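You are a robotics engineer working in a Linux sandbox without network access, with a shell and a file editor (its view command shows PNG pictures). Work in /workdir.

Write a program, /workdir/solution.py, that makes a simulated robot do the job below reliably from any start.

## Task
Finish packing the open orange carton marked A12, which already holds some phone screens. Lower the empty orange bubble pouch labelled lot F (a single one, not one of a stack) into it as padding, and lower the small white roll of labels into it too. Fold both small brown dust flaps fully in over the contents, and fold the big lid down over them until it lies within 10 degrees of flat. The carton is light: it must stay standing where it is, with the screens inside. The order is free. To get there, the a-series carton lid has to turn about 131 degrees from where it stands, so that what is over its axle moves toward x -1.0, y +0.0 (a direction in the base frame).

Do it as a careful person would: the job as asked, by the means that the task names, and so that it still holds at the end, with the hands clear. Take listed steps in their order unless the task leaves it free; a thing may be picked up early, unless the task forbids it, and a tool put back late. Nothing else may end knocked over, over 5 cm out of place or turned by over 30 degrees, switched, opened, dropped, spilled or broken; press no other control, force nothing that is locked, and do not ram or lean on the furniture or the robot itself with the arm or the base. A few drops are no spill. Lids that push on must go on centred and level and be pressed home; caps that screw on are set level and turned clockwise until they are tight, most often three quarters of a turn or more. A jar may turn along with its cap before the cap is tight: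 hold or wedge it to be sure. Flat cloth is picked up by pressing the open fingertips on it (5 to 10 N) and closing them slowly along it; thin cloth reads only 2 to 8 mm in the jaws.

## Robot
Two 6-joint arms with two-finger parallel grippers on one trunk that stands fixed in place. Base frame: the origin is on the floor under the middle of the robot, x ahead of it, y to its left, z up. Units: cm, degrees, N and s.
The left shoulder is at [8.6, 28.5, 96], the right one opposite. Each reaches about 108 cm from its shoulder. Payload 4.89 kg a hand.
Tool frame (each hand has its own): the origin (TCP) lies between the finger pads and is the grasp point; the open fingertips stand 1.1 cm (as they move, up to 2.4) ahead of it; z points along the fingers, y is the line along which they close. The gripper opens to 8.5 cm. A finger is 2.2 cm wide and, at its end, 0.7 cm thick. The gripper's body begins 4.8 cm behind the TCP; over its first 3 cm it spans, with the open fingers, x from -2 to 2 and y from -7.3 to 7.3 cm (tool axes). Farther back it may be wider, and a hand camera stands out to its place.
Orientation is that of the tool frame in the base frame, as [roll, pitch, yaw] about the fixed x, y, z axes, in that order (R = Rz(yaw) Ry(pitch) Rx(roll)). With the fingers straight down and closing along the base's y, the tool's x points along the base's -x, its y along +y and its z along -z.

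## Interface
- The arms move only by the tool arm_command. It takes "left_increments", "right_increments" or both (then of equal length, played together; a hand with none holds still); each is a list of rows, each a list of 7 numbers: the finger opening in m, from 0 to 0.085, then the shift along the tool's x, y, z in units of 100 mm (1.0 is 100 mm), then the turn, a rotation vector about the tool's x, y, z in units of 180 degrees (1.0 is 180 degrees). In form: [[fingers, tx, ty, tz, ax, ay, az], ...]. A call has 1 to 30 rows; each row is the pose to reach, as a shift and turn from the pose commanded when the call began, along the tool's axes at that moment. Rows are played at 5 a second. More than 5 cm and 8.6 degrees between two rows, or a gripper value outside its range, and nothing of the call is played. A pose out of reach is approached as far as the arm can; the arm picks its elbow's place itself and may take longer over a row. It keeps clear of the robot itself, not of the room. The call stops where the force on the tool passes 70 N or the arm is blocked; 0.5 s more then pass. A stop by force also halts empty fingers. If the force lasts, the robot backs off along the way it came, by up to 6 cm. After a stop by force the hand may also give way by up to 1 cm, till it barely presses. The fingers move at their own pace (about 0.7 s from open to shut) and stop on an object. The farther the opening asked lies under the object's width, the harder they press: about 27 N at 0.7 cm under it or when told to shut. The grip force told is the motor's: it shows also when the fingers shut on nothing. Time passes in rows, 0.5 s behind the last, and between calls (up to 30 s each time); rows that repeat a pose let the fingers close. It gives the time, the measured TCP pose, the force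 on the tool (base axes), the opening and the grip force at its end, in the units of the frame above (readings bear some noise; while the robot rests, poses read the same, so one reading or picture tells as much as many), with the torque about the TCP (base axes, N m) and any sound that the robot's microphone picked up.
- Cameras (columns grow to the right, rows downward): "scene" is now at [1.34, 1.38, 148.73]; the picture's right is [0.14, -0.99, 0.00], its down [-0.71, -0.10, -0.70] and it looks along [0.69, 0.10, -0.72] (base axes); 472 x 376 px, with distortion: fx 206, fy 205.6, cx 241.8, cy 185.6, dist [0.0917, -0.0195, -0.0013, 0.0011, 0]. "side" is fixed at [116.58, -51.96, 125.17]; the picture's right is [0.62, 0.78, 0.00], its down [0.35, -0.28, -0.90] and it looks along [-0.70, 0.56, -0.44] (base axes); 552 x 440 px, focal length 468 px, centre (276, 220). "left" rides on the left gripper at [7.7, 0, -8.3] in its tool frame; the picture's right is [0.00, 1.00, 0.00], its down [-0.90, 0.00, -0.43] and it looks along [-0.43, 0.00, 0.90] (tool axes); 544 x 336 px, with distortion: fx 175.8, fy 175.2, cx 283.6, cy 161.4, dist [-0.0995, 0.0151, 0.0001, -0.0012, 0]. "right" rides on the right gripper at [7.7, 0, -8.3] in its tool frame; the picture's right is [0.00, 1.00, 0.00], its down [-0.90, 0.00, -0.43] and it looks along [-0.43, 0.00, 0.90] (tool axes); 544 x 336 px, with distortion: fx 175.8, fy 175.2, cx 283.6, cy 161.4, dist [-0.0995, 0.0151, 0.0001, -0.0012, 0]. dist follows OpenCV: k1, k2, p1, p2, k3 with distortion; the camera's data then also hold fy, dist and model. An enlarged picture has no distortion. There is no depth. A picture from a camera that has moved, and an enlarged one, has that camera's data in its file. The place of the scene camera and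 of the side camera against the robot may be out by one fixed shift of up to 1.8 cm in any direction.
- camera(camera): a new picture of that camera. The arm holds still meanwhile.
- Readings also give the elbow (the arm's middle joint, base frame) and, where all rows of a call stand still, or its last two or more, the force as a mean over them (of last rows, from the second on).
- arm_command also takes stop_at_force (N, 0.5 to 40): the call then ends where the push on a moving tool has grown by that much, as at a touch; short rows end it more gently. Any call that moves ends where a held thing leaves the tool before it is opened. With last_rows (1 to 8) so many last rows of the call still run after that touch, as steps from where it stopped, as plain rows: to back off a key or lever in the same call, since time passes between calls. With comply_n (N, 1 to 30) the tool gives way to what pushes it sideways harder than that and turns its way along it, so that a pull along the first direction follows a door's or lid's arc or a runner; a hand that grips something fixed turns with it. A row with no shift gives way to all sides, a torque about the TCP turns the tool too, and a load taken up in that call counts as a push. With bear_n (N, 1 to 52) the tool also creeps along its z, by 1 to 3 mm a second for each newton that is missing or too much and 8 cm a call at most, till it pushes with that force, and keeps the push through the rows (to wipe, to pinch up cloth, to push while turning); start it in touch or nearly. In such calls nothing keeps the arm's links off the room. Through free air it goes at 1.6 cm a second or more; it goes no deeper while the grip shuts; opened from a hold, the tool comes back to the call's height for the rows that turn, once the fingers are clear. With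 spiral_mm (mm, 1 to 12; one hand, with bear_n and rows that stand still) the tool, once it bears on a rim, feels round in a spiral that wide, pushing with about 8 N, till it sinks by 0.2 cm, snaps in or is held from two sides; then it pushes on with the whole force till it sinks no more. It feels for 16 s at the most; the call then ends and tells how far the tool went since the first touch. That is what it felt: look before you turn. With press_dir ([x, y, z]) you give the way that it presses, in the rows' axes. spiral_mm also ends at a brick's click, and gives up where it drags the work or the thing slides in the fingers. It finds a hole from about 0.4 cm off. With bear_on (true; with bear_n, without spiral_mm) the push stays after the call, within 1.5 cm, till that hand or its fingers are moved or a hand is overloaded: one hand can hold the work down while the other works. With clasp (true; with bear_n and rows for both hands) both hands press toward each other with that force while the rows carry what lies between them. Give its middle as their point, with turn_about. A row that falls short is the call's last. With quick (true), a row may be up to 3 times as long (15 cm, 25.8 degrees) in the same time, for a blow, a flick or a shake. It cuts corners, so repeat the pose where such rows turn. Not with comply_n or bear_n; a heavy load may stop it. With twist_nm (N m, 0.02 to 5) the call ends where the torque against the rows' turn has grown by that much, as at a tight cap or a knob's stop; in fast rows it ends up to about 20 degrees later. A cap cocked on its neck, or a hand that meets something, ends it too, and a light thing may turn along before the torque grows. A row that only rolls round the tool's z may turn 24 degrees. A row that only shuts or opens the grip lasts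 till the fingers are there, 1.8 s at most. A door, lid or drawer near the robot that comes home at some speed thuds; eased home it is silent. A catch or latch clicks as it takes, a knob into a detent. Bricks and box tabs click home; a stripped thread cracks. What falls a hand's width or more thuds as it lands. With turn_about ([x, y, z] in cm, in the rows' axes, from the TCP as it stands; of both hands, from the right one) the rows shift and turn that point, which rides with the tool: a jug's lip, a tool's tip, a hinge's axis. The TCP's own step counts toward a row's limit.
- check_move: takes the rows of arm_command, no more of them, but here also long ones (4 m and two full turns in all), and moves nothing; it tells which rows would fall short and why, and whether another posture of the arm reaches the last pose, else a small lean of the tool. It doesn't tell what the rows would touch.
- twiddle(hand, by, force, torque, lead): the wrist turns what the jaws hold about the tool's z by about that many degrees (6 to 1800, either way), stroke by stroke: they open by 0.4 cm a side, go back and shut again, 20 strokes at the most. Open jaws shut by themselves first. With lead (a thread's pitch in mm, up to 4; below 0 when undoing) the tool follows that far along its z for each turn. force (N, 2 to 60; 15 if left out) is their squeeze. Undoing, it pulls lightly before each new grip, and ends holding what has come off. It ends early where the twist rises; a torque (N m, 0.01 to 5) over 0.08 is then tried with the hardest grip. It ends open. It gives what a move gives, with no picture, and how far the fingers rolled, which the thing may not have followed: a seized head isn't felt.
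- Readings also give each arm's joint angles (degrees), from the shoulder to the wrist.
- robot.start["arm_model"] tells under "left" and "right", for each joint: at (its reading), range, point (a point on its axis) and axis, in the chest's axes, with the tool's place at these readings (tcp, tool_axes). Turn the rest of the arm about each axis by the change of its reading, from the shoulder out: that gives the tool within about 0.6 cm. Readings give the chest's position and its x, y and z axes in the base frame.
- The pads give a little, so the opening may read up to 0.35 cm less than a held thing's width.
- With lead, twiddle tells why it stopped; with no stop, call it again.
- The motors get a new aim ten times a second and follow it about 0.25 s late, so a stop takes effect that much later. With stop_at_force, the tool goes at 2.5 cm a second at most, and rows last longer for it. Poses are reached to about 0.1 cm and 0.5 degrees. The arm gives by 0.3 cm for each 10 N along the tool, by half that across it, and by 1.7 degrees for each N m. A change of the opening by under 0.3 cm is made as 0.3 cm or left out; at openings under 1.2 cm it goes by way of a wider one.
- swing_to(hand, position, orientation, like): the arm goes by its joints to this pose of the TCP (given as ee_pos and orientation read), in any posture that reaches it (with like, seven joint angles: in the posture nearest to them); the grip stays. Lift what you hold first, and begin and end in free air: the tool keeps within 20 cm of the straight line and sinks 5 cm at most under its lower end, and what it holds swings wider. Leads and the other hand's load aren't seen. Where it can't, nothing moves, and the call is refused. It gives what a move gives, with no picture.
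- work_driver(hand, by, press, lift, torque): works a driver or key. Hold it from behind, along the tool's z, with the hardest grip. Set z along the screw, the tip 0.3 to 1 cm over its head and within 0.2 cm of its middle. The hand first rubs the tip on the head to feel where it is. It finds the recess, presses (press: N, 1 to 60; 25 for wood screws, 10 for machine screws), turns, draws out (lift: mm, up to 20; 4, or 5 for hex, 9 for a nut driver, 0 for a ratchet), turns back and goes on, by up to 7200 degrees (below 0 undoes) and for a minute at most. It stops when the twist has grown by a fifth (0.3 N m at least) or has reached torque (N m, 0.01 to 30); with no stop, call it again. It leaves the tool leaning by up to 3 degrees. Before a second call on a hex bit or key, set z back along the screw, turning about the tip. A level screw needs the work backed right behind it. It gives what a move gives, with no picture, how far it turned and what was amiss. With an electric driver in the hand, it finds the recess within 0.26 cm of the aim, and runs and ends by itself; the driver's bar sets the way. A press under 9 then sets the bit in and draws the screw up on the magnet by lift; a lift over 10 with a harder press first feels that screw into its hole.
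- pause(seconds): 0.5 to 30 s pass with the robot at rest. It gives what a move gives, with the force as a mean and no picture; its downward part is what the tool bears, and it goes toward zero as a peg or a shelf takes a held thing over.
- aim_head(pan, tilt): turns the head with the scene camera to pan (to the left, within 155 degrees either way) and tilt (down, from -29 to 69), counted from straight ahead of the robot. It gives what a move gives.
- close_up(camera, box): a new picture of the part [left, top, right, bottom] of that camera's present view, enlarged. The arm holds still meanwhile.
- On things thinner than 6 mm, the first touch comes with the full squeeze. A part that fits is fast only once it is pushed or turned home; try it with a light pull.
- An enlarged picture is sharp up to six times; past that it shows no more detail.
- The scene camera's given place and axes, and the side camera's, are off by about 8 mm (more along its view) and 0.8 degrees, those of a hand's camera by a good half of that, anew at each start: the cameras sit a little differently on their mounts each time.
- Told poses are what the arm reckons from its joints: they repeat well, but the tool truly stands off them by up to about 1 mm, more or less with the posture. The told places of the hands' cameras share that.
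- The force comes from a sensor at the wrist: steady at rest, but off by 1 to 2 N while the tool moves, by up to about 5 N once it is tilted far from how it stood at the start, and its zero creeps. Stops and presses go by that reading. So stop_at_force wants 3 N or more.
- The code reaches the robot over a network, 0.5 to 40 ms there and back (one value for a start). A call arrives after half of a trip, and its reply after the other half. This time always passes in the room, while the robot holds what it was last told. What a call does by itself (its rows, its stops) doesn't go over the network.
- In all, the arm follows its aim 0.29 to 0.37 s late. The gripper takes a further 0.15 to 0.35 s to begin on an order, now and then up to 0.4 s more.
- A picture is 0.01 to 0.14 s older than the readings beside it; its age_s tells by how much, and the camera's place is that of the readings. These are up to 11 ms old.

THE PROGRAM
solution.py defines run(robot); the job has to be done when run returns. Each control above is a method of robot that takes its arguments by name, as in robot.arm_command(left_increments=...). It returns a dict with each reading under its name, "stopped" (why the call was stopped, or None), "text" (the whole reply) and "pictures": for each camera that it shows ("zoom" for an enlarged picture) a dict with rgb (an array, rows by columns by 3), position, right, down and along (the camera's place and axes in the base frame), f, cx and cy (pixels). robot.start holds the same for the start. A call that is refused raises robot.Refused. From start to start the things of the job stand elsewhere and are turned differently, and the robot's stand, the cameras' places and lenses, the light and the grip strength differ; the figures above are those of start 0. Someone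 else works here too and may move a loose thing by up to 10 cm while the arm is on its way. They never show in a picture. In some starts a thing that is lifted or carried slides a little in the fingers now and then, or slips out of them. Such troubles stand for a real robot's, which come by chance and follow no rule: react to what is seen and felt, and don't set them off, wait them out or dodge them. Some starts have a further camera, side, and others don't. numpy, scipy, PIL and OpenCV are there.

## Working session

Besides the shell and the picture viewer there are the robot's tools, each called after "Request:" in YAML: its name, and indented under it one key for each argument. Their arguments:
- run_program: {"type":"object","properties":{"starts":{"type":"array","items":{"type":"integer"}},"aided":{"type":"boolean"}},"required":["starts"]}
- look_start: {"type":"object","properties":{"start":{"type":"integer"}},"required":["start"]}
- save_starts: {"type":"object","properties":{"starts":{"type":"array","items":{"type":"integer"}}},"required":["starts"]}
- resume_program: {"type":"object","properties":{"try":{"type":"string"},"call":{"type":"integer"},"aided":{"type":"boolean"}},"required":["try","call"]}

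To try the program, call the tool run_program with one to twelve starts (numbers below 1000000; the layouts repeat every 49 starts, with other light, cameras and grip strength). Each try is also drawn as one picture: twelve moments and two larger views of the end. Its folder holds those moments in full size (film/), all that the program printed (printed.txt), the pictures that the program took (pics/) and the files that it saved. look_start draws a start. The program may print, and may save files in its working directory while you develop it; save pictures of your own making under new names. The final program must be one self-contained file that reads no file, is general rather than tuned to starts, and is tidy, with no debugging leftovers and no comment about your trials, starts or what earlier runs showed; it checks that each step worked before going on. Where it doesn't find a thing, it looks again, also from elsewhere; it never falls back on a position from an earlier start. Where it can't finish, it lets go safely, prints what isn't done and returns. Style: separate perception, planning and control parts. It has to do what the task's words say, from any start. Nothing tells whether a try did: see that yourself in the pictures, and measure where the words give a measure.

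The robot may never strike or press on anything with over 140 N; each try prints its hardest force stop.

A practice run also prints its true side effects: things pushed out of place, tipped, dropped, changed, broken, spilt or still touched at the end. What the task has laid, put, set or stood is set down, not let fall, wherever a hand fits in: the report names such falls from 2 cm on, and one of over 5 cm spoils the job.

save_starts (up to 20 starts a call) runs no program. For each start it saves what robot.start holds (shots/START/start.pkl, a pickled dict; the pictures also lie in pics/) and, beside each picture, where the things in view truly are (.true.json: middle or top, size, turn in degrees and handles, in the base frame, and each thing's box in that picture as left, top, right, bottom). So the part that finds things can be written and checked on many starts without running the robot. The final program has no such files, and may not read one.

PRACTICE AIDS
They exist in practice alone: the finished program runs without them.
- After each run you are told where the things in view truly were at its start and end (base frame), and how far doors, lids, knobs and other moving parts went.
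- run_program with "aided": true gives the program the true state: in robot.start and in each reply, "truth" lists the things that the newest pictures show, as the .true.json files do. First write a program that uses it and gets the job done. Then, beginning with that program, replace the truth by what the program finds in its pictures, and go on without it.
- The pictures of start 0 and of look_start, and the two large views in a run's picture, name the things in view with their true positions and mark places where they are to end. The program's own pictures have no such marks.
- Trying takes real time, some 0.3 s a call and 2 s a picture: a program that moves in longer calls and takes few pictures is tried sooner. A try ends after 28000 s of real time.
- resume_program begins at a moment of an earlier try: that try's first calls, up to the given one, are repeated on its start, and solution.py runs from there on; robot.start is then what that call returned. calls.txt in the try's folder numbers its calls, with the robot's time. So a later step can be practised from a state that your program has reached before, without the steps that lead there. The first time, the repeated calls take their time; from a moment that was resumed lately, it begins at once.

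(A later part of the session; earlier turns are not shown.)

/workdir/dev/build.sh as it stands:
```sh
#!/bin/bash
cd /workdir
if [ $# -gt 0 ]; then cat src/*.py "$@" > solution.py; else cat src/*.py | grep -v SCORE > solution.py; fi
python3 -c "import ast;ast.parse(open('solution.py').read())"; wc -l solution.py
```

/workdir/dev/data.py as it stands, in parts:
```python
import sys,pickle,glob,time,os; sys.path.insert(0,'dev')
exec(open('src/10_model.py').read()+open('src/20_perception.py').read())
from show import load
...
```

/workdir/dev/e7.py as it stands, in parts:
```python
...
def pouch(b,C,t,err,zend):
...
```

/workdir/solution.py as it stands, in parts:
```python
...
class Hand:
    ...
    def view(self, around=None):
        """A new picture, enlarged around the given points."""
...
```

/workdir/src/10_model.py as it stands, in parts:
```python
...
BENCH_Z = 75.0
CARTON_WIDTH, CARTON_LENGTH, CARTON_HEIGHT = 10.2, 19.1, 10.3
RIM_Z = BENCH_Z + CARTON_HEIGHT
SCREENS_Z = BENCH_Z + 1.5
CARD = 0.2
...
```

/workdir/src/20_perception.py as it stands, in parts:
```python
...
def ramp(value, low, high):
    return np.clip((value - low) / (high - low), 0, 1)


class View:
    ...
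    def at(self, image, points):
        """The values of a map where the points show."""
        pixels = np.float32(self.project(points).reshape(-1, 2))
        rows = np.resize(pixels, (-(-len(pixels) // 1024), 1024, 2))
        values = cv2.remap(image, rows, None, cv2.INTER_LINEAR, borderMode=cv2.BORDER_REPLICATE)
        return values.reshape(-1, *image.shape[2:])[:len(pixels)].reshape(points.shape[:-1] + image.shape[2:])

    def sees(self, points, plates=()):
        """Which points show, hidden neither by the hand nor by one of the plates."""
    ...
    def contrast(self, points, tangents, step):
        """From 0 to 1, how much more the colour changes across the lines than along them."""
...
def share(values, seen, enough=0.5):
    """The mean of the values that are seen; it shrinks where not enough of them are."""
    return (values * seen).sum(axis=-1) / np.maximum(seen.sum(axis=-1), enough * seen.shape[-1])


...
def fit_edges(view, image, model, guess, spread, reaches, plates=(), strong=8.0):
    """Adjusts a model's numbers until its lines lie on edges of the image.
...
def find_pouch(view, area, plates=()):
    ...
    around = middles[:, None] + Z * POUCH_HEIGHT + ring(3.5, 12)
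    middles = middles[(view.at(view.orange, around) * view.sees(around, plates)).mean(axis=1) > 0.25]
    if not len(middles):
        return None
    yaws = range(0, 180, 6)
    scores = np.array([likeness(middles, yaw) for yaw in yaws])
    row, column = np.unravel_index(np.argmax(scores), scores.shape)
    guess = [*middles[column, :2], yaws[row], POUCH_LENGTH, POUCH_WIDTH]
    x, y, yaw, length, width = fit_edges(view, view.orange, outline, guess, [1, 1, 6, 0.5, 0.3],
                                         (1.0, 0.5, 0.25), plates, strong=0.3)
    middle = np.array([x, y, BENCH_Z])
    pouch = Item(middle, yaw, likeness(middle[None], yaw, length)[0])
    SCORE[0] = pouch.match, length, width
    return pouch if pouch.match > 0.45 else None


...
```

```bash
cd /workdir && sed -n 330,470p src/20_perception.py && cat src/30_planning.py
```

```text
def carton_likeness(view, carton, middles, step):
    """How well the carton's edges show if it stands at each of middles."""
    points, tangents = carton_edges(carton)
    seen = view.sees(points, carton.plates())
    trials = points[seen] + (middles - carton.middle)[:, None]
    return (view.contrast(trials, tangents[seen], step) - 0.35).sum(axis=1) / len(points)


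def panel_angle(view, carton, index):
    """The angle at which a panel shows best: its edges, and its face, orange only outside the lid."""
    def likeness(angle):
        turned = carton.with_angle(index, angle)
        plate, plates = turned.panel(index), turned.plates()
        points, tangents = marks(panel_edges(turned, index), 12)
        face = plate.point(*np.mgrid[-0.6:0.7:0.3, -0.8:0.9:0.2].reshape(2, -1))
        facing = unit(view.position - plate.middle) @ plate.axes[2]
        colour = view.orange if index == Carton.LID and facing > 0 else view.card
        return (share(view.contrast(points, tangents, 0.15), view.sees(points, plates))
                * ramp(share(view.at(colour, face), view.sees(face, plates)), 0.35, 0.85) * ramp(abs(facing), 0.05, 0.3))

    angles = np.arange(-6.0, 170.0, 2.0)
    scores = [likeness(angle) for angle in angles]
    SCORE[0] = max(scores), max(s for s, a in zip(scores, angles) if abs(a - carton.angles[index]) > 30)
    return angles[np.argmax(scores)] if max(scores) > 0.55 else None


def fit_carton(view, guess):
    """Lays the carton on the picture's edges, looks for each panel all along its swing, and lays it again."""
    def built(numbers):
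        return Carton(np.r_[numbers[:2], BENCH_Z], numbers[2], tuple(numbers[3:]))

    def laid(carton):
        return built(fit_edges(view, view.colour, lambda numbers: carton_edges(built(numbers)),
                               [*carton.middle[:2], carton.yaw, *carton.angles], [1, 1, 5, 10, 10, 10],
                               (0.8, 0.4, 0.2), carton.plates()))

    fit = laid(guess)
    for index in (Carton.LID, 0, 1):
        angle = panel_angle(view, fit, index)
        fit = fit if angle is None else fit.with_angle(index, angle)
    return laid(fit)


def find_carton(view, guess=None, reach=3):
    """Searches within reach of guess, whose lid may be shut by now, or else wherever the picture
    shows a dark opening over the bench."""
    if guess is None:
        middles = grid_over(WORK_AREA, 0.8)
        inside, outside = (view.at(view.dark, middles[:, None] + Z * CARTON_HEIGHT + ring(radius)).mean(axis=1)
                           for radius in (3.5, 12))
        middles = middles[np.argsort(outside - inside)[:150]]
        trials = [Carton(middles[0], yaw) for yaw in range(-180, 180, 5)]
    else:
        middles = grid_over(square_around(guess.middle, reach), 0.5)
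        trials = [replace(state, yaw=guess.yaw + twist) for twist in (0, -4, 4)
                  for state in (guess, guess.with_angle(Carton.LID, 0))]
    scores = np.array([carton_likeness(view, trial, middles, 0.5) for trial in trials])
    fits = [fit_carton(view, replace(trials[row], middle=middles[np.argmax(scores[row])]))
            for row in np.argsort(-scores.max(axis=1))[:4]]
    scores = [carton_likeness(view, fit, fit.middle[None], 0.2)[0] for fit in fits]
    SCORE[0] = np.array(scores)
    return fits[np.argmax(scores)] if max(scores) > (0.15 if guess is None else 0.25) else None


def is_packed(view, carton, thing):
    """Whether the roll stands on the screens, or the pouch fills the carton's opening."""
    plates = carton.plates()
    if thing == ROLL:
        floor = carton.footprint() + Z * (SCREENS_Z - BENCH_Z)
        roll = find_roll(view, floor, plates)
        return roll is not None and np.linalg.norm(roll.middle[:2] - carton.middle[:2]) < CARTON_LENGTH / 2 - 2
    points = np.array([carton.middle + across * heading(carton.yaw) + along * heading(carton.yaw + 90) + Z * 6.5
                       for across in range(-3, 4) for along in range(-6, 7)])
    SCORE[0] = share(view.at(view.orange, points), view.sees(points, plates))
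    return share(view.at(view.orange, points), view.sees(points, plates)) > 0.25


# ======================================================================================
# Planning
# ======================================================================================

TRANSIT_GAP, WORK_GAP = 2.0, 0.4      # between the hand and the carton or the roll
FIXTURE_GAP, ARM_GAP, LINK_GAP = 2.5, 3.0, 1.5
LINK_FLOOR = BENCH_Z + 6.5            # the links stay above the clutter
AMPLE = 2.0                           # more room than this makes a plan no better
AIRSPACE = np.array([[25, -68, BENCH_Z + 13], [97, 60, BENCH_Z + 50]])    # for detours
HOVER, DESCENT = 10.0, 12.0
PINCH_OPENING, POUCH_RELEASE, SLIDE_OPENING = 7.0, 5.0, 4.5
SLIDE_COST = 3.0
TILTS = range(-45, 46, 5)
NO_LOAD = np.zeros((0, 4))


def placed(balls, P, R):
    """Balls of the tool frame at n poses, as (n, m, 4)."""
    middles = np.einsum("nij,mj->nmi", R, balls[:, :3]) + P[:, None]
    return np.dstack([middles, np.broadcast_to(balls[:, 3], middles.shape[:2])])


def gap_to_balls(balls, others):
    gaps = np.full(len(balls), np.inf)
    for x, y, z, radius in others:
        distance = np.sqrt((balls[..., 0] - x) ** 2 + (balls[..., 1] - y) ** 2 + (balls[..., 2] - z) ** 2)
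        gaps = np.minimum(gaps, (distance - balls[..., 3]).min(axis=1) - radius)
    return gaps


def gap_to_plates(balls, plates):
    gaps = [(plate.distance(balls[..., :3]) - balls[..., 3]).min(axis=1) for plate in plates]
    return np.min(gaps + [np.full(len(balls), np.inf)], axis=0)


def in_tool_frame(balls, pose):
    return np.c_[(balls[:, :3] - pose.p) @ pose.R, balls[:, 3]]


class Space:
    """The room that one arm, with a given opening and load, has among the known things."""

    def __init__(self, arm, world, opening, load=NO_LOAD, fingers=None):
        self.arm, self.world, self.body, self.load = arm, world, body_balls(opening), load
        self.fingers = finger_balls(opening) if fingers is None else fingers
        others = [world.fixtures + [0, 0, 0, FIXTURE_GAP]]
        for other, pose in world.hands.items():
            if other.name != arm.name:
                P, R = pose.p[None], pose.R[None]
                others += [balls[0] + [0, 0, 0, ARM_GAP]
                           for balls in (other.links(P, R)[0], placed(GRIPPER_HULL, P, R))]
        self.obstacles = np.vstack(others)

    def room(self, poses, gap=TRANSIT_GAP, touched=None):
        """For each pose the least spare distance; below zero it cannot be taken.

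        touched names a thing that the fingers are to meet there.
        """
        P = np.reshape([pose.p for pose in poses], (-1, 3))
        R = np.reshape([pose.R for pose in poses], (-1, 3, 3))
        links, slack = self.arm.links(P, R)
        room = np.minimum(slack - 0.5, (links[..., 2] - links[..., 3]).min(axis=1) - LINK_FLOOR)
        alive = np.flatnonzero(room > -5)
        P, R, links = P[alive], R[alive], links[alive]
        body = placed(self.body, P, R)
        ends = placed(np.vstack([self.fingers, self.load]), P, R)
        hand = np.concatenate([body, ends], axis=1)
        weight = TRANSIT_GAP / gap if gap > WORK_GAP else 3.0
        limits = [room[alive], gap_to_balls(np.concatenate([links, hand], axis=1), self.obstacles),
                  2 * ((body[..., 2] - body[..., 3]).min(axis=1) - BENCH_Z - 1.0)]
        if gap > WORK_GAP:
            limits.append((ends[..., 2] - ends[..., 3]).min(axis=1) - BENCH_Z - gap)
        if self.world.carton is not None:
            plates = self.world.carton.plates()
            limits += [gap_to_plates(links, plates) - LINK_GAP, weight * (gap_to_plates(hand, plates) - gap)]
        if self.world.roll is not None and touched != ROLL:
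            limits.append(weight * (gap_to_balls(hand, roll_balls(self.world.roll.middle)) - gap))
        room[alive] = np.min(limits, axis=0)
        return room

    def rooms(self, paths, touched=None):
        """The least room along each of several working paths, which begin in free air."""
        rooms = self.room([path[0] for path in paths])
        for step in range(1, len(paths[0])):
            alive = np.flatnonzero(rooms >= 0)
            rooms[alive] = np.minimum(rooms[alive], self.room([paths[i][step] for i in alive], WORK_GAP, touched))
        return rooms


class Router:
    """Finds a free path for one arm between two poses, as its corners."""

    def __init__(self, space, start, goal):
        self.space, self.arm, self.start, self.goal = space, space.arm, start, goal
        self.tolerance = np.minimum(space.room([start, goal]), 0) - 0.1
        behind = min(start.p[0], goal.p[0]) - 3 if len(space.load) else AIRSPACE[0, 0]
        self.airspace = np.array([[behind, *AIRSPACE[0, 1:]], AIRSPACE[1]])

    def route(self):
        return self.by_waypoints() or self.by_trees()

    def free_part(self, a, b):
        """The poses from a toward b that can be taken, and whether they reach b."""
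        path = self.arm.between(a, b)
        near = np.array([[np.linalg.norm(pose.p - end.p) < 6 for end in (self.start, self.goal)] for pose in path])
        free = self.space.room(path) >= (near * self.tolerance).min(axis=1)
        return (path, True) if free.all() else (path[:np.argmin(free)], False)

    def waypoints(self):
        ends = self.start, self.goal
        shifts = [Z * rise - X * back for rise in (0, 5, 10, 16) for back in (0, 8)][1:]
        poses = [end.moved(shift) for end in ends for shift in shifts]
        poses += [end.moved(-end.R[:, 2] * back) for end in ends for back in (5, 10)]
        halfway = self.arm.between(*ends)
        turns = [self.start.R, self.goal.R, halfway[len(halfway) // 2].R, hand_axes(0)]
        poses += [Pose(np.array([x, y, z], float), R) for x in (40, 52, 62, 72) for y in range(-45, 46, 15)
                  for z in (97, 107) for R in turns]
        return [pose for pose, room in zip(poses, self.space.room(poses))
                if room > 0.3 and pose.p[0] > self.airspace[0, 0]]

    def by_waypoints(self):
        """A short path over set waypoints (A*), or None."""
        nodes = [self.start, self.goal] + self.waypoints()

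        def length(i, j):
            return np.linalg.norm(nodes[i].p - nodes[j].p) + 0.08 * angle_between(nodes[i].R, nodes[j].R) + 4

        to_go = [0 if i == 1 else length(i, 1) for i in range(len(nodes))]
        paths, queue, tries = {}, [(to_go[0], 0.0, 0, None)], 0
        while queue and 1 not in paths and tries < 1000:
            _, spent, node, parent = heapq.heappop(queue)
            tries += node not in paths
            if node in paths or parent is not None and not self.free_part(nodes[parent], nodes[node])[1]:
                continue
            paths[node] = [] if parent is None else paths[parent] + [nodes[node]]
            for other in set(range(len(nodes))) - set(paths):
                cost = spent + length(node, other)
                heapq.heappush(queue, (cost + 1.3 * to_go[other], cost, other, node))
        return paths.get(1)

    def by_trees(self):
        """A path through a narrow place, from random trees grown at both ends, or None."""
        random, scale = np.random.default_rng(0), np.array([1, 1, 1, 17, 17, 0.12])

        def spot(pose):
            lean, yaw = self.arm.lean_and_yaw(pose)
            return np.r_[pose.p, lean[:2], yaw] * scale

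        def grow(tree, target):
            path = min(tree, key=lambda branch, aim=spot(target): np.linalg.norm(branch[0] - aim))[1]
            part, whole = self.free_part(path[-1], target)
            if part:
                tree.append((spot(part[-1]), path + part[-1:]))
            return whole if part else None

        trees = [[(spot(end), [end])] for end in (self.start, self.goal)]
        for count in range(1500):
            tree, other = trees[count % 2], trees[1 - count % 2]
            *p, roll, pitch, yaw = (tree[random.integers(len(tree))][0] + random.normal(size=6) * 7) / scale
            R = Rotation.from_rotvec([roll, pitch, 0]).as_matrix() @ hand_axes(yaw)
            if grow(tree, Pose(np.clip(p, *self.airspace), R)) is not None and grow(other, tree[-1][1][-1]):
                return self.shortened(trees[0][-1][1] + trees[1][-1][1][-2::-1])
        return None

    def shortened(self, path):
        if len(path) == 1:
            return []
        skip = next((i for i in range(len(path) - 1, 1, -1) if self.free_part(path[0], path[i])[1]), 1)
        return [path[skip]] + self.shortened(path[skip:])


class Grasp(NamedTuple):
    cost: float
    arm: Arm
    tilt: float
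    approach: list      # from the hovering pose to the grasp
    lifted: Pose


class Placing(NamedTuple):
    cost: float
    arm: Arm
    tilt: float
    lowering: list      # from over the carton to where the thing should touch down


class Transfer(NamedTuple):
    cost: float
    grasp: Grasp
    placing: Placing


class Slide(NamedTuple):
    """One way to slide a thing over the bench under the fingertips."""
    cost: float
    arm: Arm
    hover: Pose
    touch: Pose
    shift: np.ndarray
    lift: np.ndarray


def tightness(room):
    return 3 * (AMPLE - min(room, AMPLE))


def distrust(world, pose):
    """A cost for holding the hand as it was held when something went wrong near by."""
    return sum(2.0 for mishap in world.mishaps
               if np.linalg.norm(mishap.p - pose.p) < 20 and angle_between(mishap.R, pose.R) < 15)


def cheapest(plans):
    return min(filter(None, plans), key=lambda plan: plan.cost, default=None)


def fingertips_on(point, R, opening):
    """The pose in which the lowest edge of the fingertips lies on point."""
    edge = [PAD_HALF_WIDTH * np.clip(-6 * R[2, 0], -1, 1), 0, fingertip_reach(opening)]
    return Pose(point - R @ edge, R)


def roll_hold(base, R):
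    return Pose(base + Z * (ROLL_HEIGHT / 2 + 0.6), R)


def roll_grasps(arm, world, tilts):
    """The open fingers come down beside the roll's middle, where they have room, and slide to it."""
    keys = list(itertools.product(range(-180, 180, 20), tilts, (1, -1)))
    paths = []
    for yaw, tilt, side in keys:
        grasp = roll_hold(world.roll.middle, hand_axes(yaw, tilt))
        beside = grasp.moved(-side * 3.2 * heading(yaw))
        away = -grasp.R[:, 2] if side * tilt > 0 else Z
        paths.append([beside.moved(away * HOVER), beside.moved(away * HOVER / 2), beside, grasp,
                      grasp.moved(Z * 3.5 - side * 1.5 * heading(yaw))])
    rooms = Space(arm, world, OPEN).rooms(paths, touched=ROLL)
    for (yaw, tilt, side), path, room in zip(keys, paths, rooms):
        if room >= 0:
            twist = abs(wrap(yaw - arm.azimuth(path[0].p)))
            cost = tightness(room) + 0.04 * abs(tilt - 10) + 0.01 * twist + (side < 0)
            yield Grasp(cost + distrust(world, path[0]), arm, tilt, path[:-1], path[-1])


def pouch_grasps(arm, world, tilts):
    """The fingers come down on the pouch's middle and will close along its length."""
    keys = list(itertools.product((-90, 90), tilts))
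    top = world.pouch.middle + Z * POUCH_HEIGHT
    pinches = [fingertips_on(top, hand_axes(world.pouch.yaw + quarter, tilt), PINCH_OPENING)
               for quarter, tilt in keys]
    paths = [[pinch.moved(Z * up) for up in (HOVER, HOVER / 2, 0)] for pinch in pinches]
    rooms = Space(arm, world, PINCH_OPENING).rooms(paths)
    for (_, tilt), path, room in zip(keys, paths, rooms):
        if room >= 0:
            cost = tightness(room) + 0.25 * max(0, abs(tilt) - 20) + (tilt < 0)
            yield Grasp(cost + distrust(world, path[0]), arm, tilt, path, path[0])


def placings(arm, world, thing):
    """Ways down into the carton with the fingers closing along it, the roll's on the screens."""
    carton = world.carton
    if thing == ROLL:
        leeway = (0, -10, 10, 180, 170, 190), range(-25, 26, 5), (0, -1, 1, -2, 2)
    else:
        leeway = (0, 180), range(-15, 16, 5), (0, -1, 1)
    keys = list(itertools.product(range(-25, 36, 5), *leeway))
    paths = []
    for tilt, yaw, side, along in keys:
        R = hand_axes(carton.yaw + yaw, tilt, side)
        spot = carton.middle + along * heading(carton.yaw + 90) + Z * (SCREENS_Z - BENCH_Z)
        if thing == ROLL:
            rest = roll_hold(spot + Z * 0.85 * ROLL_RADIUS * abs(R[2, 1]), R)    # leaning, it lands on its edge
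        else:
            rest = fingertips_on(spot + Z * (ROLL_HEIGHT + POUCH_HEIGHT), R, 1.0)
        paths.append([rest.moved(Z * up) for up in np.linspace(DESCENT, -0.4, 6)])
    rooms = Space(arm, replace(world, roll=None), OPEN if thing == ROLL else POUCH_RELEASE).rooms(paths)
    for (tilt, yaw, side, along), path, room in zip(keys, paths, rooms):
        if room >= 0:
            cost = tightness(room) + abs(side) * (0.2 if thing == ROLL else 0.1) + abs(along) + (yaw % 180 != 0)
            yield Placing(cost + distrust(world, path[0]), arm, tilt, path[:-1] + [path[-1].moved(Z * 0.4)])


def transfers(world, thing, ways_in):
    """Grasps with placings that keep the thing level, or nearly so."""
    grasps, most_lean = (roll_grasps, 25) if thing == ROLL else (pouch_grasps, 15)
    for arm in world.hands:
        mine = [placing for placing in ways_in if placing.arm is arm]
        tilts = [tilt for tilt in TILTS if any(abs(tilt - placing.tilt) <= most_lean for placing in mine)]
        for grasp in grasps(arm, world, tilts) if tilts else ():
            for placing in mine:
                lean = abs(placing.tilt - grasp.tilt)
                if lean <= most_lean:
                    yield Transfer(grasp.cost + placing.cost + 0.5 * lean, grasp, placing)


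def shifted(world, thing, shift):
    item = getattr(world, thing)
    return replace(world, **{thing: replace(item, middle=item.middle + shift)})


def slides(world, thing, shift, along):
    """The hand comes and goes from straight above or, under something, along its fingers."""
    item = getattr(world, thing)
    top = item.middle + along * heading(item.yaw) + Z * (ROLL_HEIGHT if thing == ROLL else POUCH_HEIGHT)
    keys = list(itertools.product(range(-180, 180, 15), range(-60, 61, 5), (False, True)))
    paths = []
    for yaw, tilt, slanted in keys:
        touch = fingertips_on(top, hand_axes(yaw, tilt), SLIDE_OPENING)
        away = -touch.R[:, 2] if slanted else Z
        stations = [away * HOVER, away * HOVER / 2, *chain(np.array([0 * Z, shift]), 4.0), shift + away * 4]
        paths.append([touch.moved(station) for station in stations])
    for arm in world.hands:
        rooms = Space(arm, world, SLIDE_OPENING).rooms(paths, touched=thing)
        for (_, tilt, slanted), path, room in zip(keys, paths, rooms):
            if room >= 0:
                cost = tightness(room) / 2 + 0.03 * abs(tilt) + 0.5 * (tilt < 0) + 0.2 * slanted + 0.2 * abs(along)
                yield Slide(cost + distrust(world, path[0]), arm, path[0], path[2], shift, path[-1].p - path[-2].p)


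def plan_slide(world, thing, shift):
    best = cheapest(slides(world, thing, shift, 0))
    if thing == POUCH and (best is None or best.cost > 3.5):
        return cheapest([best, *slides(world, thing, shift, 4.5), *slides(world, thing, shift, -4.5)])
    return best


def free_ways(world, thing):
    """Ways of one or two legs, nearest end first, that keep a thing on the bench and off the others."""
    outline = footprint(thing, getattr(world, thing))
    hull = cv2.convexHull(np.float32([point[:2] for point in world.bench]))
    others = [world.carton.footprint()] + [footprint(name, getattr(world, name))
                                           for name in (ROLL, POUCH) if name != thing and getattr(world, name)]

    def depths(polygon, shift):
        return [cv2.pointPolygonTest(polygon, point[:2].tolist(), True) for point in outline + shift]

    def gap(shift):
        return min(-max(depths(np.float32(other[:, :2]), shift)) for other in others)

    least = min(1.5, gap(0) - 0.2)
    grid = np.arange(-21.0, 22.0, 3.0)
    for end in sorted((X * x + Y * y for x in grid for y in grid if 0 < np.hypot(x, y) < 22), key=np.linalg.norm):
        if min(depths(hull, end)) > -1.5 and gap(end) > 1.5:
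            ways = [legs for legs in ([end], [end * Y, end * X], [end * X, end * Y])
                    if all(gap(shift) > least for shift in chain(np.cumsum([0 * Z, *legs], axis=0), 2.0))]
            yield from ways[:1]


def plan_packing(world, thing, may_slide=True):
    """The best Transfer; or a Slide, where the thing is much easier to take after it; or None."""
    ways_in = [placing for arm in world.hands for placing in placings(arm, world, thing)]
    ways_in = [cheapest(group) for _, group in itertools.groupby(
        sorted(ways_in, key=lambda way: (way.arm.name, way.tilt)), key=lambda way: (way.arm.name, way.tilt))]
    if not ways_in:
        return None
    best = cheapest(transfers(world, thing, ways_in))
    least = best.cost if best else np.inf
    for legs in free_ways(world, thing) if may_slide else ():
        effort = SLIDE_COST * len(legs) + 0.15 * np.linalg.norm(sum(legs))
        if effort + cheapest(ways_in).cost + 2 > least:
            continue
        transfer = cheapest(transfers(shifted(world, thing, sum(legs)), thing, ways_in))
        if transfer and effort + transfer.cost < least:
            steps = [plan_slide(shifted(world, thing, sum(legs[:i])), thing, leg) for i, leg in enumerate(legs)]
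            cost = effort + transfer.cost + sum(step.cost for step in steps) if all(steps) else np.inf
            if cost < least:
                best, least = steps[0], cost
    return best


class Look(NamedTuple):
    cost: float
    arm: Arm
    pose: Pose


def camera_pose(position, yaw, slant):
    """The tool pose that puts its camera at position and sees, clear of the fingers, a sight line
    that runs toward yaw and slant degrees off straight down."""
    R = hand_axes(yaw, slant - 13)
    return Pose(position - R @ CAMERA_AT, R)


def looks(world, now, target, distance, slant, yaw=None):
    """Poses that show target; now holds the arms' present poses."""
    keys = list(itertools.product(range(-180, 180, 30), (slant - 12, slant, slant + 12), (1, 1.25)))
    poses = []
    for toward, lean, scale in keys:
        sight = np.sin(np.radians(lean)) * heading(toward) - np.cos(np.radians(lean)) * Z
        poses.append(camera_pose(target - scale * distance * sight, toward, lean))
    for arm in world.hands:
        for (toward, lean, scale), pose, room in zip(keys, poses, Space(arm, world, OPEN).room(poses)):
            if room >= 0:
                cost = (tightness(room) + 0.15 * abs(lean - slant) + 6 * (scale - 1)
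                        + 0.04 * np.linalg.norm(pose.p - now[arm].p) + 0.01 * angle_between(pose.R, now[arm].R))
                cost += 0 if yaw is None else 0.04 * abs(wrap(toward - yaw))
                yield Look(cost + distrust(world, pose), arm, pose)


class Fold(NamedTuple):
    """One way to push a panel shut with a finger."""
    cost: float
    arm: Arm
    opening: float
    hover: Pose
    sweep: list         # from behind the open panel to just over the shut one


def against(carton, index, along, finger, R):
    """For n orientations, the poses that lay a finger (balls) on a panel's outer side, near its tip."""
    plate = carton.panel(index)
    if carton.angles[index] > 90:       # it leans out, and the finger meets its edge as if it stood up
        upright = carton.with_angle(index, 90).panel(index)
        plate = upright._replace(middle=upright.middle + plate.point(1, 0) - upright.point(1, 0))
    overlap = 1.5 if index == Carton.LID else 1.2
    tip = np.array([0, finger[:, 1].mean(), (finger[:, 2] + finger[:, 3]).max()])
    P = plate.point(1 - overlap / plate.half[0], along) - R @ tip
    balls = placed(finger, P, R)
    local = plate.local(balls[..., :3])
    reach = balls[..., 3] ** 2 - np.sum(np.maximum(np.abs(local[..., :2]) - plate.half[:2], 0) ** 2, axis=-1)
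    offset = np.where(reach > 0, np.sqrt(np.abs(reach)) + plate.half[2] - local[..., 2], -np.inf).max(axis=1)
    return [Pose(p + shift * plate.axes[2], axes) for p, shift, axes in zip(P, offset, R)]


def folds(arm, world, index, along, side):
    """Pushes with the shut fingers (side 0) or, to reach farther, with one of the open ones."""
    carton, start = world.carton, world.carton.angles[index]
    opening = OPEN * abs(side)
    fingers = finger_balls(opening)
    finger, idle = fingers[fingers[:, 1] * side >= 0], fingers[fingers[:, 1] * side < 0]
    leans = [(0, 0)] + list(itertools.product((12, 24, 36), range(0, 360, 30)))
    keys = list(itertools.product(range(0, 360, 45), leans))
    R = np.array([turn(heading(toward), lean) @ hand_axes(carton.yaw + yaw) for yaw, (lean, toward) in keys])
    back = 1.5 * carton.with_angle(index, min(start, 90)).panel(index).axes[2]
    descents = [[pose.moved(back + Z * up) for up in (6.5, 4, 2, 0)]
                for pose in against(carton, index, along, finger, R)]
    rooms = Space(arm, world, opening).rooms(descents)
    rooms = np.minimum(rooms, 20 * (0.97 - R[:, :, 2] @ carton.panel(index).axes[2]))
    sweeps = [descent[-1:] for descent in descents]
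    for angle in np.linspace(start, 12, int(abs(start - 12) / 8) + 2):
        alive, turned = np.flatnonzero(rooms >= 0), carton.with_angle(index, angle)
        poses = against(turned, index, along, finger, R[alive])
        space = Space(arm, replace(world, carton=turned), opening, fingers=idle)
        rooms[alive] = np.minimum(rooms[alive], space.room(poses, WORK_GAP))
        for i, pose in zip(alive, poses):
            sweeps[i].append(pose)
    for (yaw, (lean, _)), room, descent, sweep in zip(keys, rooms, descents, sweeps):
        if room >= 0:
            cost = (tightness(room) + 0.05 * lean + (yaw % 90 != 0) + 6 * abs(along) + 3 * abs(side)
                    + 0.01 * angle_between(world.hands[arm].R, descent[0].R))
            yield Fold(cost + distrust(world, descent[0]), arm, opening, descent[0], sweep)


def plan_fold(world, index):
    best = None
    for side, along in itertools.product((0, 1, -1), (0, -0.35, 0.35)):
        for arm in world.hands:
            if best is None or best.cost > 6 * abs(along) + 3 * abs(side) + 1:
                best = cheapest([*folds(arm, world, index, along, side), best])
    return best
```

```bash
cd /workdir && cat src/40_control.py
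```

```text
# ======================================================================================
# Control
# ======================================================================================


class Setback(Exception):
    """A step did not go as planned."""


class Hand:
    """One arm with its gripper and its camera.

    trail holds the last pose in free air or, under load, all of them since the thing was lifted.
    """

    def __init__(self, robot, name):
        self.robot, self.name = robot, name
        self.arm = Arm(name, robot.start)
        self.opening = OPEN
        self.load = NO_LOAD
        self.note(robot.start)
        self.trail = [self.pose]
        self.mount = MountCheck(robot.start["pictures"][name], self.pose)

    def note(self, reply):
        R = Rotation.from_euler("xyz", reply[f"{self.name}_orientation"], degrees=True).as_matrix()
        self.pose = Pose(np.array(reply[f"{self.name}_ee_pos"]), R)
        self.width = reply[f"{self.name}_width"]
        self.force = np.array(reply[f"{self.name}_ft_force"])  # SCORE

    def call(self, control, **arguments):
        try:
            return getattr(self.robot, control)(**arguments)
        except self.robot.Refused as refusal:
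            raise Setback(f"the robot refused {control}: {refusal}") from refusal

    def play(self, poses, openings=None, **options):
        """Sends one row for each pose. Returns why the robot stopped, or None."""
        openings = [self.opening] * len(poses) if openings is None else openings
        for first in range(0, len(poses), 30):
            p, R = self.pose
            rows = [[opening / 100, *R.T @ (pose.p - p) / 10, *Rotation.from_matrix(R.T @ pose.R).as_rotvec() / np.pi]
                    for pose, opening in zip(poses[first:first + 30], openings[first:])]
            reply = self.call("arm_command", **{f"{self.name}_increments": np.array(rows).tolist()}, **options)
            self.note(reply)
            self.opening = openings[first + len(rows) - 1]
            if reply["stopped"]:
                return reply["stopped"]
        return None

    def move(self, *corners, step=2.5):
        """Moves through free air, and makes sure that it has arrived."""
        stopped = self.play(self.arm.along([self.pose, *corners], step, 2.5 * step)[1:])
        if stopped or np.linalg.norm(self.pose.p - corners[-1].p) > 1.0:
            raise Setback(stopped or "the hand did not reach its pose")

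    def move_clear(self, pose, step=2.5):
        """Moves to a pose in free air that it can come back to."""
        self.move(pose, step=step)
        self.trail = (self.trail if len(self.load) else []) + [pose]

    def feel(self, *corners, force=4.5, step=0.4):
        """Moves slowly and ends at a touch. Tells whether there was one."""
        stopped = self.play(self.arm.along([self.pose, *corners], step, 2.0)[1:], stop_at_force=force)
        if stopped and "force" not in stopped:
            raise Setback(stopped)
        return bool(stopped)

    def set_fingers(self, opening, rows=1):
        openings = np.linspace(self.opening, opening, rows + 1)[1:].tolist()
        self.play([self.pose] * (rows + 1), openings + [opening])

    def grips(self):
        """Whether something keeps the fingers from the opening asked."""
        self.set_fingers(self.opening)
        return self.width > self.opening + 0.3

    def lift(self, load, pose):
        """Raises what the fingers have shut on; load gives its balls in the base frame."""
        self.load, self.trail = in_tool_frame(load, self.pose), [pose]
        self.move(pose, step=1.5)

    def release(self, opening):
        self.set_fingers(opening, rows=4)
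        self.load = NO_LOAD

    def bear(self, poses, force, openings=None):
        """Presses down with force all through the poses."""
        stopped = self.play(poses, openings, bear_n=force, press_dir=(-Z @ self.pose.R).tolist())
        if stopped:
            raise Setback(stopped)

    def pinch(self):
        """Gathers what lies under the fingertips; the hand draws back as they swing forward."""
        openings = np.linspace(self.opening, 0, 13)[1:]
        forward = self.pose.R[:, 2] * [1, 1, 0]
        self.bear([self.pose.moved((fingertip_reach(self.opening) - fingertip_reach(opening)) * forward)
                   for opening in openings], 7, openings.tolist())
        self.set_fingers(0)

    def view(self, around=None):
        """A new picture, enlarged around the given points."""
        picture = self.call("camera", camera=self.name)["pictures"][self.name]
        if self.width > OPEN - 0.1:
            self.mount.add(picture)
        shift = self.pose.R @ self.mount.error
        balls = placed(np.vstack([finger_balls(self.width), body_balls(self.width)]),
                       self.pose.p[None], self.pose.R[None])[0]
        box = None if around is None else View(picture, shift).box_around(around)
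        if box:
            picture = self.call("close_up", camera=self.name, box=box)["pictures"]["zoom"]
        return View(picture, shift, balls)
```

```bash
cd /workdir && cat src/50_job.py
```

```text
# ======================================================================================
# The job
# ======================================================================================

ATTEMPTS = 6
SHUT_ANGLE = 9.0
CLEAR_MATCH = 0.62
PARKING = {"left": Pose(np.array([35.0, 55.0, 110.0]), hand_axes(0)),
           "right": Pose(np.array([33.0, -57.0, 110.0]), hand_axes(0))}
LAMP_VIEWS = [camera_pose(np.array(at), yaw, 72) for at, yaw in (([35, -3, 110], -47), ([38, 12, 112], -55))]
FRONT_VIEWS = [camera_pose(np.array(at), yaw, 38) for at, yaw in (
    ([45, -2, 119], -5), ([40, -16, 112], -15), ([50, 22, 116], -25))]
BENCH_SPOTS = np.array([[x, y, BENCH_Z] for x, y in ((86, -15), (68, -20), (68, 15), (90, 18))])


class Job:
    def __init__(self, robot):
        self.left, self.right = hands = [Hand(robot, name) for name in ("left", "right")]
        self.hands = {hand.arm: hand for hand in hands}
        self.world = World({hand.arm: PARKING[hand.name] for hand in hands})
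        self.active = self.left
        self.finders = {ROLL: find_roll, POUCH: find_pouch}
        self.lifted = set()
        self.sight = None       # the last view from a hand that hovered over a thing
        self.source = None      # of what is held: the poses from its grasp back into free air

    # ---- getting about

    def poses(self):
        return {arm: hand.pose for arm, hand in self.hands.items()}

    def travel(self, hand, goal):
        self.active = hand
        space = Space(hand.arm, replace(self.world, hands=self.poses()), hand.opening, hand.load)
        corners = Router(space, hand.pose, goal).route()
        if corners is None and not len(hand.load):
            out, back = (Router(space, *ends).route() for ends in (
                (hand.pose, PARKING[hand.name]), (PARKING[hand.name], goal)))
            corners = out and back and out + back
        if corners is None:
            self.world.mishaps.append(goal)
            raise Setback("there is no free way for the arm")
        for corner in corners:
            hand.move_clear(corner)

    def park(self, hand):
        if np.linalg.norm(hand.pose.p - PARKING[hand.name].p) > 2:
            self.travel(hand, PARKING[hand.name])

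    def bring(self, arm, goal, opening):
        """Parks the other hand and takes this one to goal."""
        hand = self.hands[arm]
        self.park(self.right if hand is self.left else self.left)
        if opening < hand.opening:
            hand.set_fingers(opening)
        self.travel(hand, goal)
        if opening > hand.opening:
            hand.set_fingers(opening)
        return hand

    def look_from_best(self, target, distance, slant, yaw=None):
        look = cheapest(looks(self.world, self.poses(), target, distance, slant, yaw))
        if look is None:
            raise Setback("there is no pose to look from")
        return self.bring(look.arm, look.pose, OPEN)

    # ---- finding the things

    def survey(self):
        if not len(self.world.fixtures):
            self.locate_fixtures()
        self.world.carton = None
        self.search(ROLL, POUCH)
        self.inspect_carton()

    def locate_fixtures(self):
        for hand in (self.right, self.left):
            hand.move_clear(hand.pose.moved(X * min(0, 40 - hand.pose.p[0])))
        self.right.move_clear(PARKING["right"])
        for pose in LAMP_VIEWS:
            self.left.move_clear(pose)
            lamp = find_lamp(self.left.view())
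            if lamp:
                self.world.fixtures = fixture_balls(lamp)
                self.world.bench.append(lamp.middle)
                return
        raise Setback("the lamp, which the arms must keep off, is not to be seen")

    def bench_views(self):
        """Pictures from the front until the carton is found, then from over it and around it."""
        for pose in FRONT_VIEWS:
            view = self.bring(self.left.arm, pose, OPEN).view(WORK_AREA)
            carton = self.world.carton or find_carton(view)
            if carton:
                break
        else:
            raise Setback("the carton cannot be found")
        self.remember("carton", carton)
        yield view
        for spot in [carton.middle, *BENCH_SPOTS]:
            look = cheapest(looks(self.world, self.poses(), spot, 36, 14))
            if look:
                yield self.bring(look.arm, look.pose, OPEN).view(WORK_AREA)

    def search(self, *things):
        """Looks on until the things are clearly seen, and keeps the best sighting of each."""
        sightings = {thing: [] for thing in things}
        for view in self.bench_views():
            for thing, items in sightings.items():
                if not any(item.match > CLEAR_MATCH for item in items):
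                    items += filter(None, [self.finders[thing](view, WORK_AREA, self.world.carton.plates())])
            if all(any(item.match > CLEAR_MATCH for item in items) for items in sightings.values()):
                break
        for thing, items in sightings.items():
            if not items:
                raise Setback(f"the {thing} cannot be found")
            self.remember(thing, max(items, key=lambda item: item.match))

    def remember(self, thing, found):
        setattr(self.world, thing, found)
        self.world.bench += list(found.footprint() if thing == "carton" else footprint(thing, found))

    def inspect_carton(self, slant=14):
        """Measures the carton from near by, and returns the picture."""
        carton = self.world.carton
        hand = self.look_from_best(carton.middle + Z * CARTON_HEIGHT, 26, slant, carton.yaw)
        view = hand.view(np.array([plate.point(a, b) for plate in carton.plates()
                                   for a in (-1.3, 1.3) for b in (-1.3, 1.3)]))
        found = find_carton(view, carton)
        if found is None:
            view = hand.view()
            found = find_carton(view, carton, reach=12)
        if found is None:
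            raise Setback("the carton is not seen where it was")
        self.remember("carton", found)
        return view

    def drift(self, hand, thing):
        """Looks at a thing from where the hand hovers; returns how far and how much it has moved."""
        before = getattr(self.world, thing)
        self.sight = hand.view(square_around(before.middle, 16))
        now = self.finders[thing](self.sight, square_around(before.middle, 12), self.world.carton.plates())
        if now is None:
            setattr(self.world, thing, None)
            raise Setback(f"the {thing} is not where it was")
        self.remember(thing, now)
        return now.middle - before.middle, wrap(2 * (now.yaw - before.yaw)) / 2

    # ---- packing

    def pack(self, thing):
        if thing in self.lifted and is_packed(self.inspect_carton(), self.world.carton, thing):
            return
        hand, transfer = self.approach(thing)
        load = (self.grip_roll if thing == ROLL else self.grip_pouch)(hand, transfer.grasp.approach)
        self.source = [hand.pose, *transfer.grasp.approach[-2::-1]]
        self.lifted.add(thing)
        setattr(self.world, thing, None)
        hand.lift(load, transfer.grasp.lifted)
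        self.lower(hand, thing, transfer.placing.lowering)
        if not is_packed(self.inspect_carton(), self.world.carton, thing):
            raise Setback(f"the {thing} is not seen in the carton")

    def approach(self, thing):
        """Brings a hand over the thing, after sliding it to a better place if need be."""
        slides_left = 4
        for _ in range(10):
            if getattr(self.world, thing) is None:
                self.search(thing)
            plan = plan_packing(self.world, thing, may_slide=slides_left > 0)
            if plan is None:
                setattr(self.world, thing, None)
                raise Setback(f"the {thing} is out of reach")
            if isinstance(plan, Slide):
                hand = self.bring(plan.arm, plan.hover, SLIDE_OPENING if thing == ROLL else OPEN)
            else:
                hand = self.bring(plan.grasp.arm, plan.grasp.approach[0], OPEN)
            pivot = getattr(self.world, thing).middle
            shift, twist = self.drift(hand, thing)
            if np.linalg.norm(shift) > 0.8 or abs(twist) > 4:
                continue

            def corrected(pose):
                return Pose(pivot + shift + turn(Z, twist) @ (pose.p - pivot), turn(Z, twist) @ pose.R)

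            if isinstance(plan, Transfer):
                return hand, plan._replace(grasp=plan.grasp._replace(
                    approach=list(map(corrected, plan.grasp.approach)), lifted=corrected(plan.grasp.lifted)))
            self.slide(hand, thing, plan._replace(touch=corrected(plan.touch)))
            slides_left -= 1
        raise Setback(f"the {thing} does not stay where it is seen")

    def touch_down(self, hand, pose, thing, tolerance):
        """Lowers the fingertips onto a thing whose top they should meet at pose, and looks whether it
        still lies within tolerance of its place."""
        if not hand.feel(pose.moved(Z * 3), pose.moved(-Z * 1.2)):
            raise Setback(f"the fingers did not meet the {thing}")
        if hand.pose.p[2] > pose.p[2] + 2.0:
            raise Setback(f"the fingers met something higher than the {thing}")
        if self.finders[thing] is not find_creased_pouch and has_moved(
                self.sight, hand.view(), thing, getattr(self.world, thing), self.world.carton.plates(), tolerance):
            raise Setback(f"the {thing} is no longer seen under the fingers")

    def slide(self, hand, thing, plan):
        hand.set_fingers(SLIDE_OPENING)
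        self.touch_down(hand, plan.touch, thing, tolerance=2.5)
        hand.bear(hand.arm.between(hand.pose, hand.pose.moved(plan.shift), step=0.75), 4)
        self.world = shifted(self.world, thing, plan.shift)
        hand.move_clear(hand.pose.moved(plan.lift))

    def grip_roll(self, hand, approach):
        _, halfway, beside, grasp = approach
        hand.move(halfway)
        if hand.feel(beside, force=5) or hand.feel(grasp, force=5):
            raise Setback("the fingers met something on their way to the roll")
        hand.set_fingers(2 * ROLL_RADIUS - 0.9)
        if hand.width < 2 * ROLL_RADIUS - 0.5:
            hand.set_fingers(OPEN)
            hand.move(beside)
            raise Setback("the fingers did not close across the roll's middle")
        return roll_balls(self.world.roll.middle)

    def grip_pouch(self, hand, approach):
        hand.set_fingers(PINCH_OPENING)
        self.touch_down(hand, approach[-1], POUCH, tolerance=1.3)
        self.finders[POUCH] = find_creased_pouch
        hand.pinch()
        if hand.width < 0.5:
            hand.set_fingers(POUCH_RELEASE)
            raise Setback("the fingers gathered no fold of the pouch")
        return hanging_pouch_balls(self.world.pouch.middle, self.world.pouch.yaw + 90)

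    def lower(self, hand, thing, lowering):
        above, rest = lowering[0], lowering[-1]
        self.travel(hand, above)
        if not hand.feel(rest.moved(-Z * 1.0), force=4, step=0.45):
            raise Setback(f"the {thing} did not touch down in the carton")
        if hand.pose.p[2] > rest.p[2] + 2.5:
            raise Setback(f"the {thing} caught on the carton")
        self.let_go(hand)
        hand.move_clear(above, step=1.2)

    def let_go(self, hand):
        hand.release(OPEN if hand.width > ROLL_RADIUS else POUCH_RELEASE)

    def put_back(self, hand):
        """Carries what is held back the way it came, and sets it down where it lay."""
        while len(hand.trail) > 1:
            hand.move(hand.trail[-1], step=1.5)
            hand.trail.pop()
        grasp, *way_out = self.source
        hand.move(hand.trail[0], grasp.moved(Z * 1.5), step=1.5)
        hand.feel(grasp.moved(-Z * 1.0), force=4, step=0.3)
        self.let_go(hand)
        hand.move(*way_out, step=1.5)
        hand.trail = way_out[-1:]

    # ---- shutting

    def shut(self, index):
        fold = plan_fold(self.world, index)
        if fold is None:
            self.inspect_carton()
            raise Setback("it is out of reach")
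        hand = self.bring(fold.arm, fold.hover, fold.opening)
        if hand.feel(*fold.sweep, force=7, step=0.5):
            raise Setback("the finger met resistance")
        hand.feel(hand.pose.moved(-Z * (2.8 if index == Carton.LID else 1.6)), force=4, step=0.2)
        hand.move_clear(hand.pose.moved(Z * 6))
        view = self.inspect_carton(slant=35)
        angle = panel_angle(view, self.world.carton, index)
        if angle is None or angle > SHUT_ANGLE:
            raise Setback("it is not seen lying flat")

    # ---- the whole

    def steps(self):
        return [("finding the things", self.survey),
                ("lowering the label roll into the carton", lambda: self.pack(ROLL)),
                ("lowering the pouch into the carton", lambda: self.pack(POUCH)),
                ("folding in the first dust flap", lambda: self.shut(0)),
                ("folding in the second dust flap", lambda: self.shut(1)),
                ("folding down the lid", lambda: self.shut(Carton.LID))]

    def recover(self):
        """Sets down what is still held, and takes the hand back into free air."""
        hand = self.active
        if len(hand.load) and hand.grips():
            self.put_back(hand)
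        hand.load = NO_LOAD
        if np.linalg.norm(hand.pose.p - hand.trail[-1].p) > 1:
            hand.move_clear(hand.trail[-1], step=1.5)

    def withdraw(self):
        self.park(self.active)

    def attempt(self, name, step):
        for _ in range(ATTEMPTS):
            try:
                self.recover()
                step()
                return True
            except Setback as setback:
                print(f"Setback in {name}: {setback}.")
                self.world.mishaps.append(self.active.pose)
        return False


def run(robot):
    job = Job(robot)
    steps = job.steps()
    while steps and job.attempt(*steps[0]):
        steps.pop(0)
    job.attempt("taking the hands clear", job.withdraw)
    print("Not done: " + "; ".join(name for name, _ in steps) + "." if steps else "The carton is packed and shut.")
```

```bash
cd /workdir && python3 - <<'E'
import re
p='src/10_model.py'; s=open(p).read()
s=s.replace("RIM_Z = BENCH_Z + CARTON_HEIGHT\n","")
open(p,'w').write(s)
p='src/20_perception.py'; s=open(p).read()
old="""        return (share(view.contrast(points, tangents, 0.15), view.sees(points, plates))
                * ramp(share(view.at(colour, face), view.sees(face, plates)), 0.35, 0.85) * ramp(abs(facing), 0.05, 0.3))
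"""
new="""        edges = share(view.contrast(points, tangents, 0.15), view.sees(points, plates))
        filling = share(view.at(colour, face), view.sees(face, plates))
        return edges * ramp(filling, 0.35, 0.85) * ramp(abs(facing), 0.05, 0.3)
"""
assert old in s
s=s.replace(old,new)
old="""    x, y, yaw, length, width = fit_edges(view, view.orange, outline, guess, [1, 1, 6, 0.5, 0.3],
                                         (1.0, 0.5, 0.25), plates, strong=0.3)
"""
new="""    x, y, yaw, length, _ = fit_edges(view, view.orange, outline, guess, [1, 1, 6, 0.5, 0.3],
                                     (1.0, 0.5, 0.25), plates, strong=0.3)
"""
assert old in s
s=s.replace(old,new).replace("SCORE[0] = pouch.match, length, width","SCORE[0] = pouch.match, length")
open(p,'w').write(s)
E
dev/build.sh && awk 'length>120{print FNR": "$0}' solution.py; python3 -m pyflakes solution.py 2>&1 | head; grep -n -i "truth\|open(\|SCORE\b" solution.py; sed -n 1,50p src/20_perception.py; cp solution.py dev/final_v1.py; md5sum solution.py
```

```text
1621 solution.py
python3.13: No module named pyflakes


# ======================================================================================
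# Perception
# ======================================================================================

WORK_AREA = np.array([[x, y, BENCH_Z] for x in (54, 104) for y in (-46, 38)])
LAMP_AREA = np.array([[x, y, BENCH_Z] for x in (46, 72) for y in (-66, -36)])
# The outline of the open fingers' pads as the hand's camera sees it, in the tool frame.
PAD_OUTLINE = np.array([[-0.97, 4.26, -2.2], [-0.97, 4.26, 1.11], [0.97, 4.26, 1.11], [0.97, 5.06, 1.11],
                        [0.97, 5.06, 0.55]])
POUCH_NEAR_EDGE, POUCH_FAR_EDGE = 0.15, 0.5    # the heights at which its rounded sides show
CREASED_HEIGHT = 1.5
SCORE = [0]


def ramp(value, low, high):
    return np.clip((value - low) / (high - low), 0, 1)


class View:
    """A picture with its camera's data; shift corrects the camera's place, and hand (balls) hides
    part of it. Its maps tell for each pixel, from 0 to 1, how well a word fits."""

    def __init__(self, picture, shift=0.0, hand=()):
        self.position = np.array(picture["position"]) + shift
        self.axes = np.array([picture["right"], picture["down"], picture["along"]])
        self.focal = np.array([picture["f"], picture.get("fy", picture["f"])])
        self.centre = np.array([picture["cx"], picture["cy"]])
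        self.dist = np.array(picture.get("dist", np.zeros(5)))
        self.size = np.array(picture["rgb"].shape[1::-1])
        rgb = cv2.GaussianBlur(np.float32(picture["rgb"]), (0, 0), 0.7)
        rgb *= np.clip(190 / (np.percentile(rgb[..., 0], 90) + 1), 0.8, 1.4)
        self.colour = cv2.cvtColor(rgb / 255, cv2.COLOR_RGB2Lab) * np.float32([1, 1.5, 1.5])
        red, green, blue = np.moveaxis(rgb + 1, -1, 0)
        self.orange = ramp(green / red, 0.78, 0.62) * ramp(blue / green, 1.0, 0.85) * ramp(red, 35, 60)
        self.white = ramp(blue / red, 0.88, 1.0) * ramp(green / red, 0.88, 0.96) * ramp(green, 70, 120)
        self.dark = ramp(red, 125, 85) * (1 - self.orange)
        self.card = ramp(green / red, 0.68, 0.78) * ramp(blue / red, 1.02, 0.95) * ramp(red, 60, 90)
        self.free = np.ones(red.shape, np.float32)
        for ball in hand:
            depth = (ball[:3] - self.position) @ self.axes[2]
            if depth > 2.5:
                cv2.circle(self.free, self.project(ball[:3]).astype(int).tolist(),
                           int(self.focal[0] * ball[3] / depth) + 2, 0, -1)

    def project(self, points):
        """Pixel columns and rows; what lies behind or far beside the camera falls outside."""
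        local = (points - self.position) @ self.axes.T
        flat = local[..., :2] / np.maximum(local[..., 2:], 1e-3)
f3e57d5de9a1b1d9243135b1ea714194  solution.py
```

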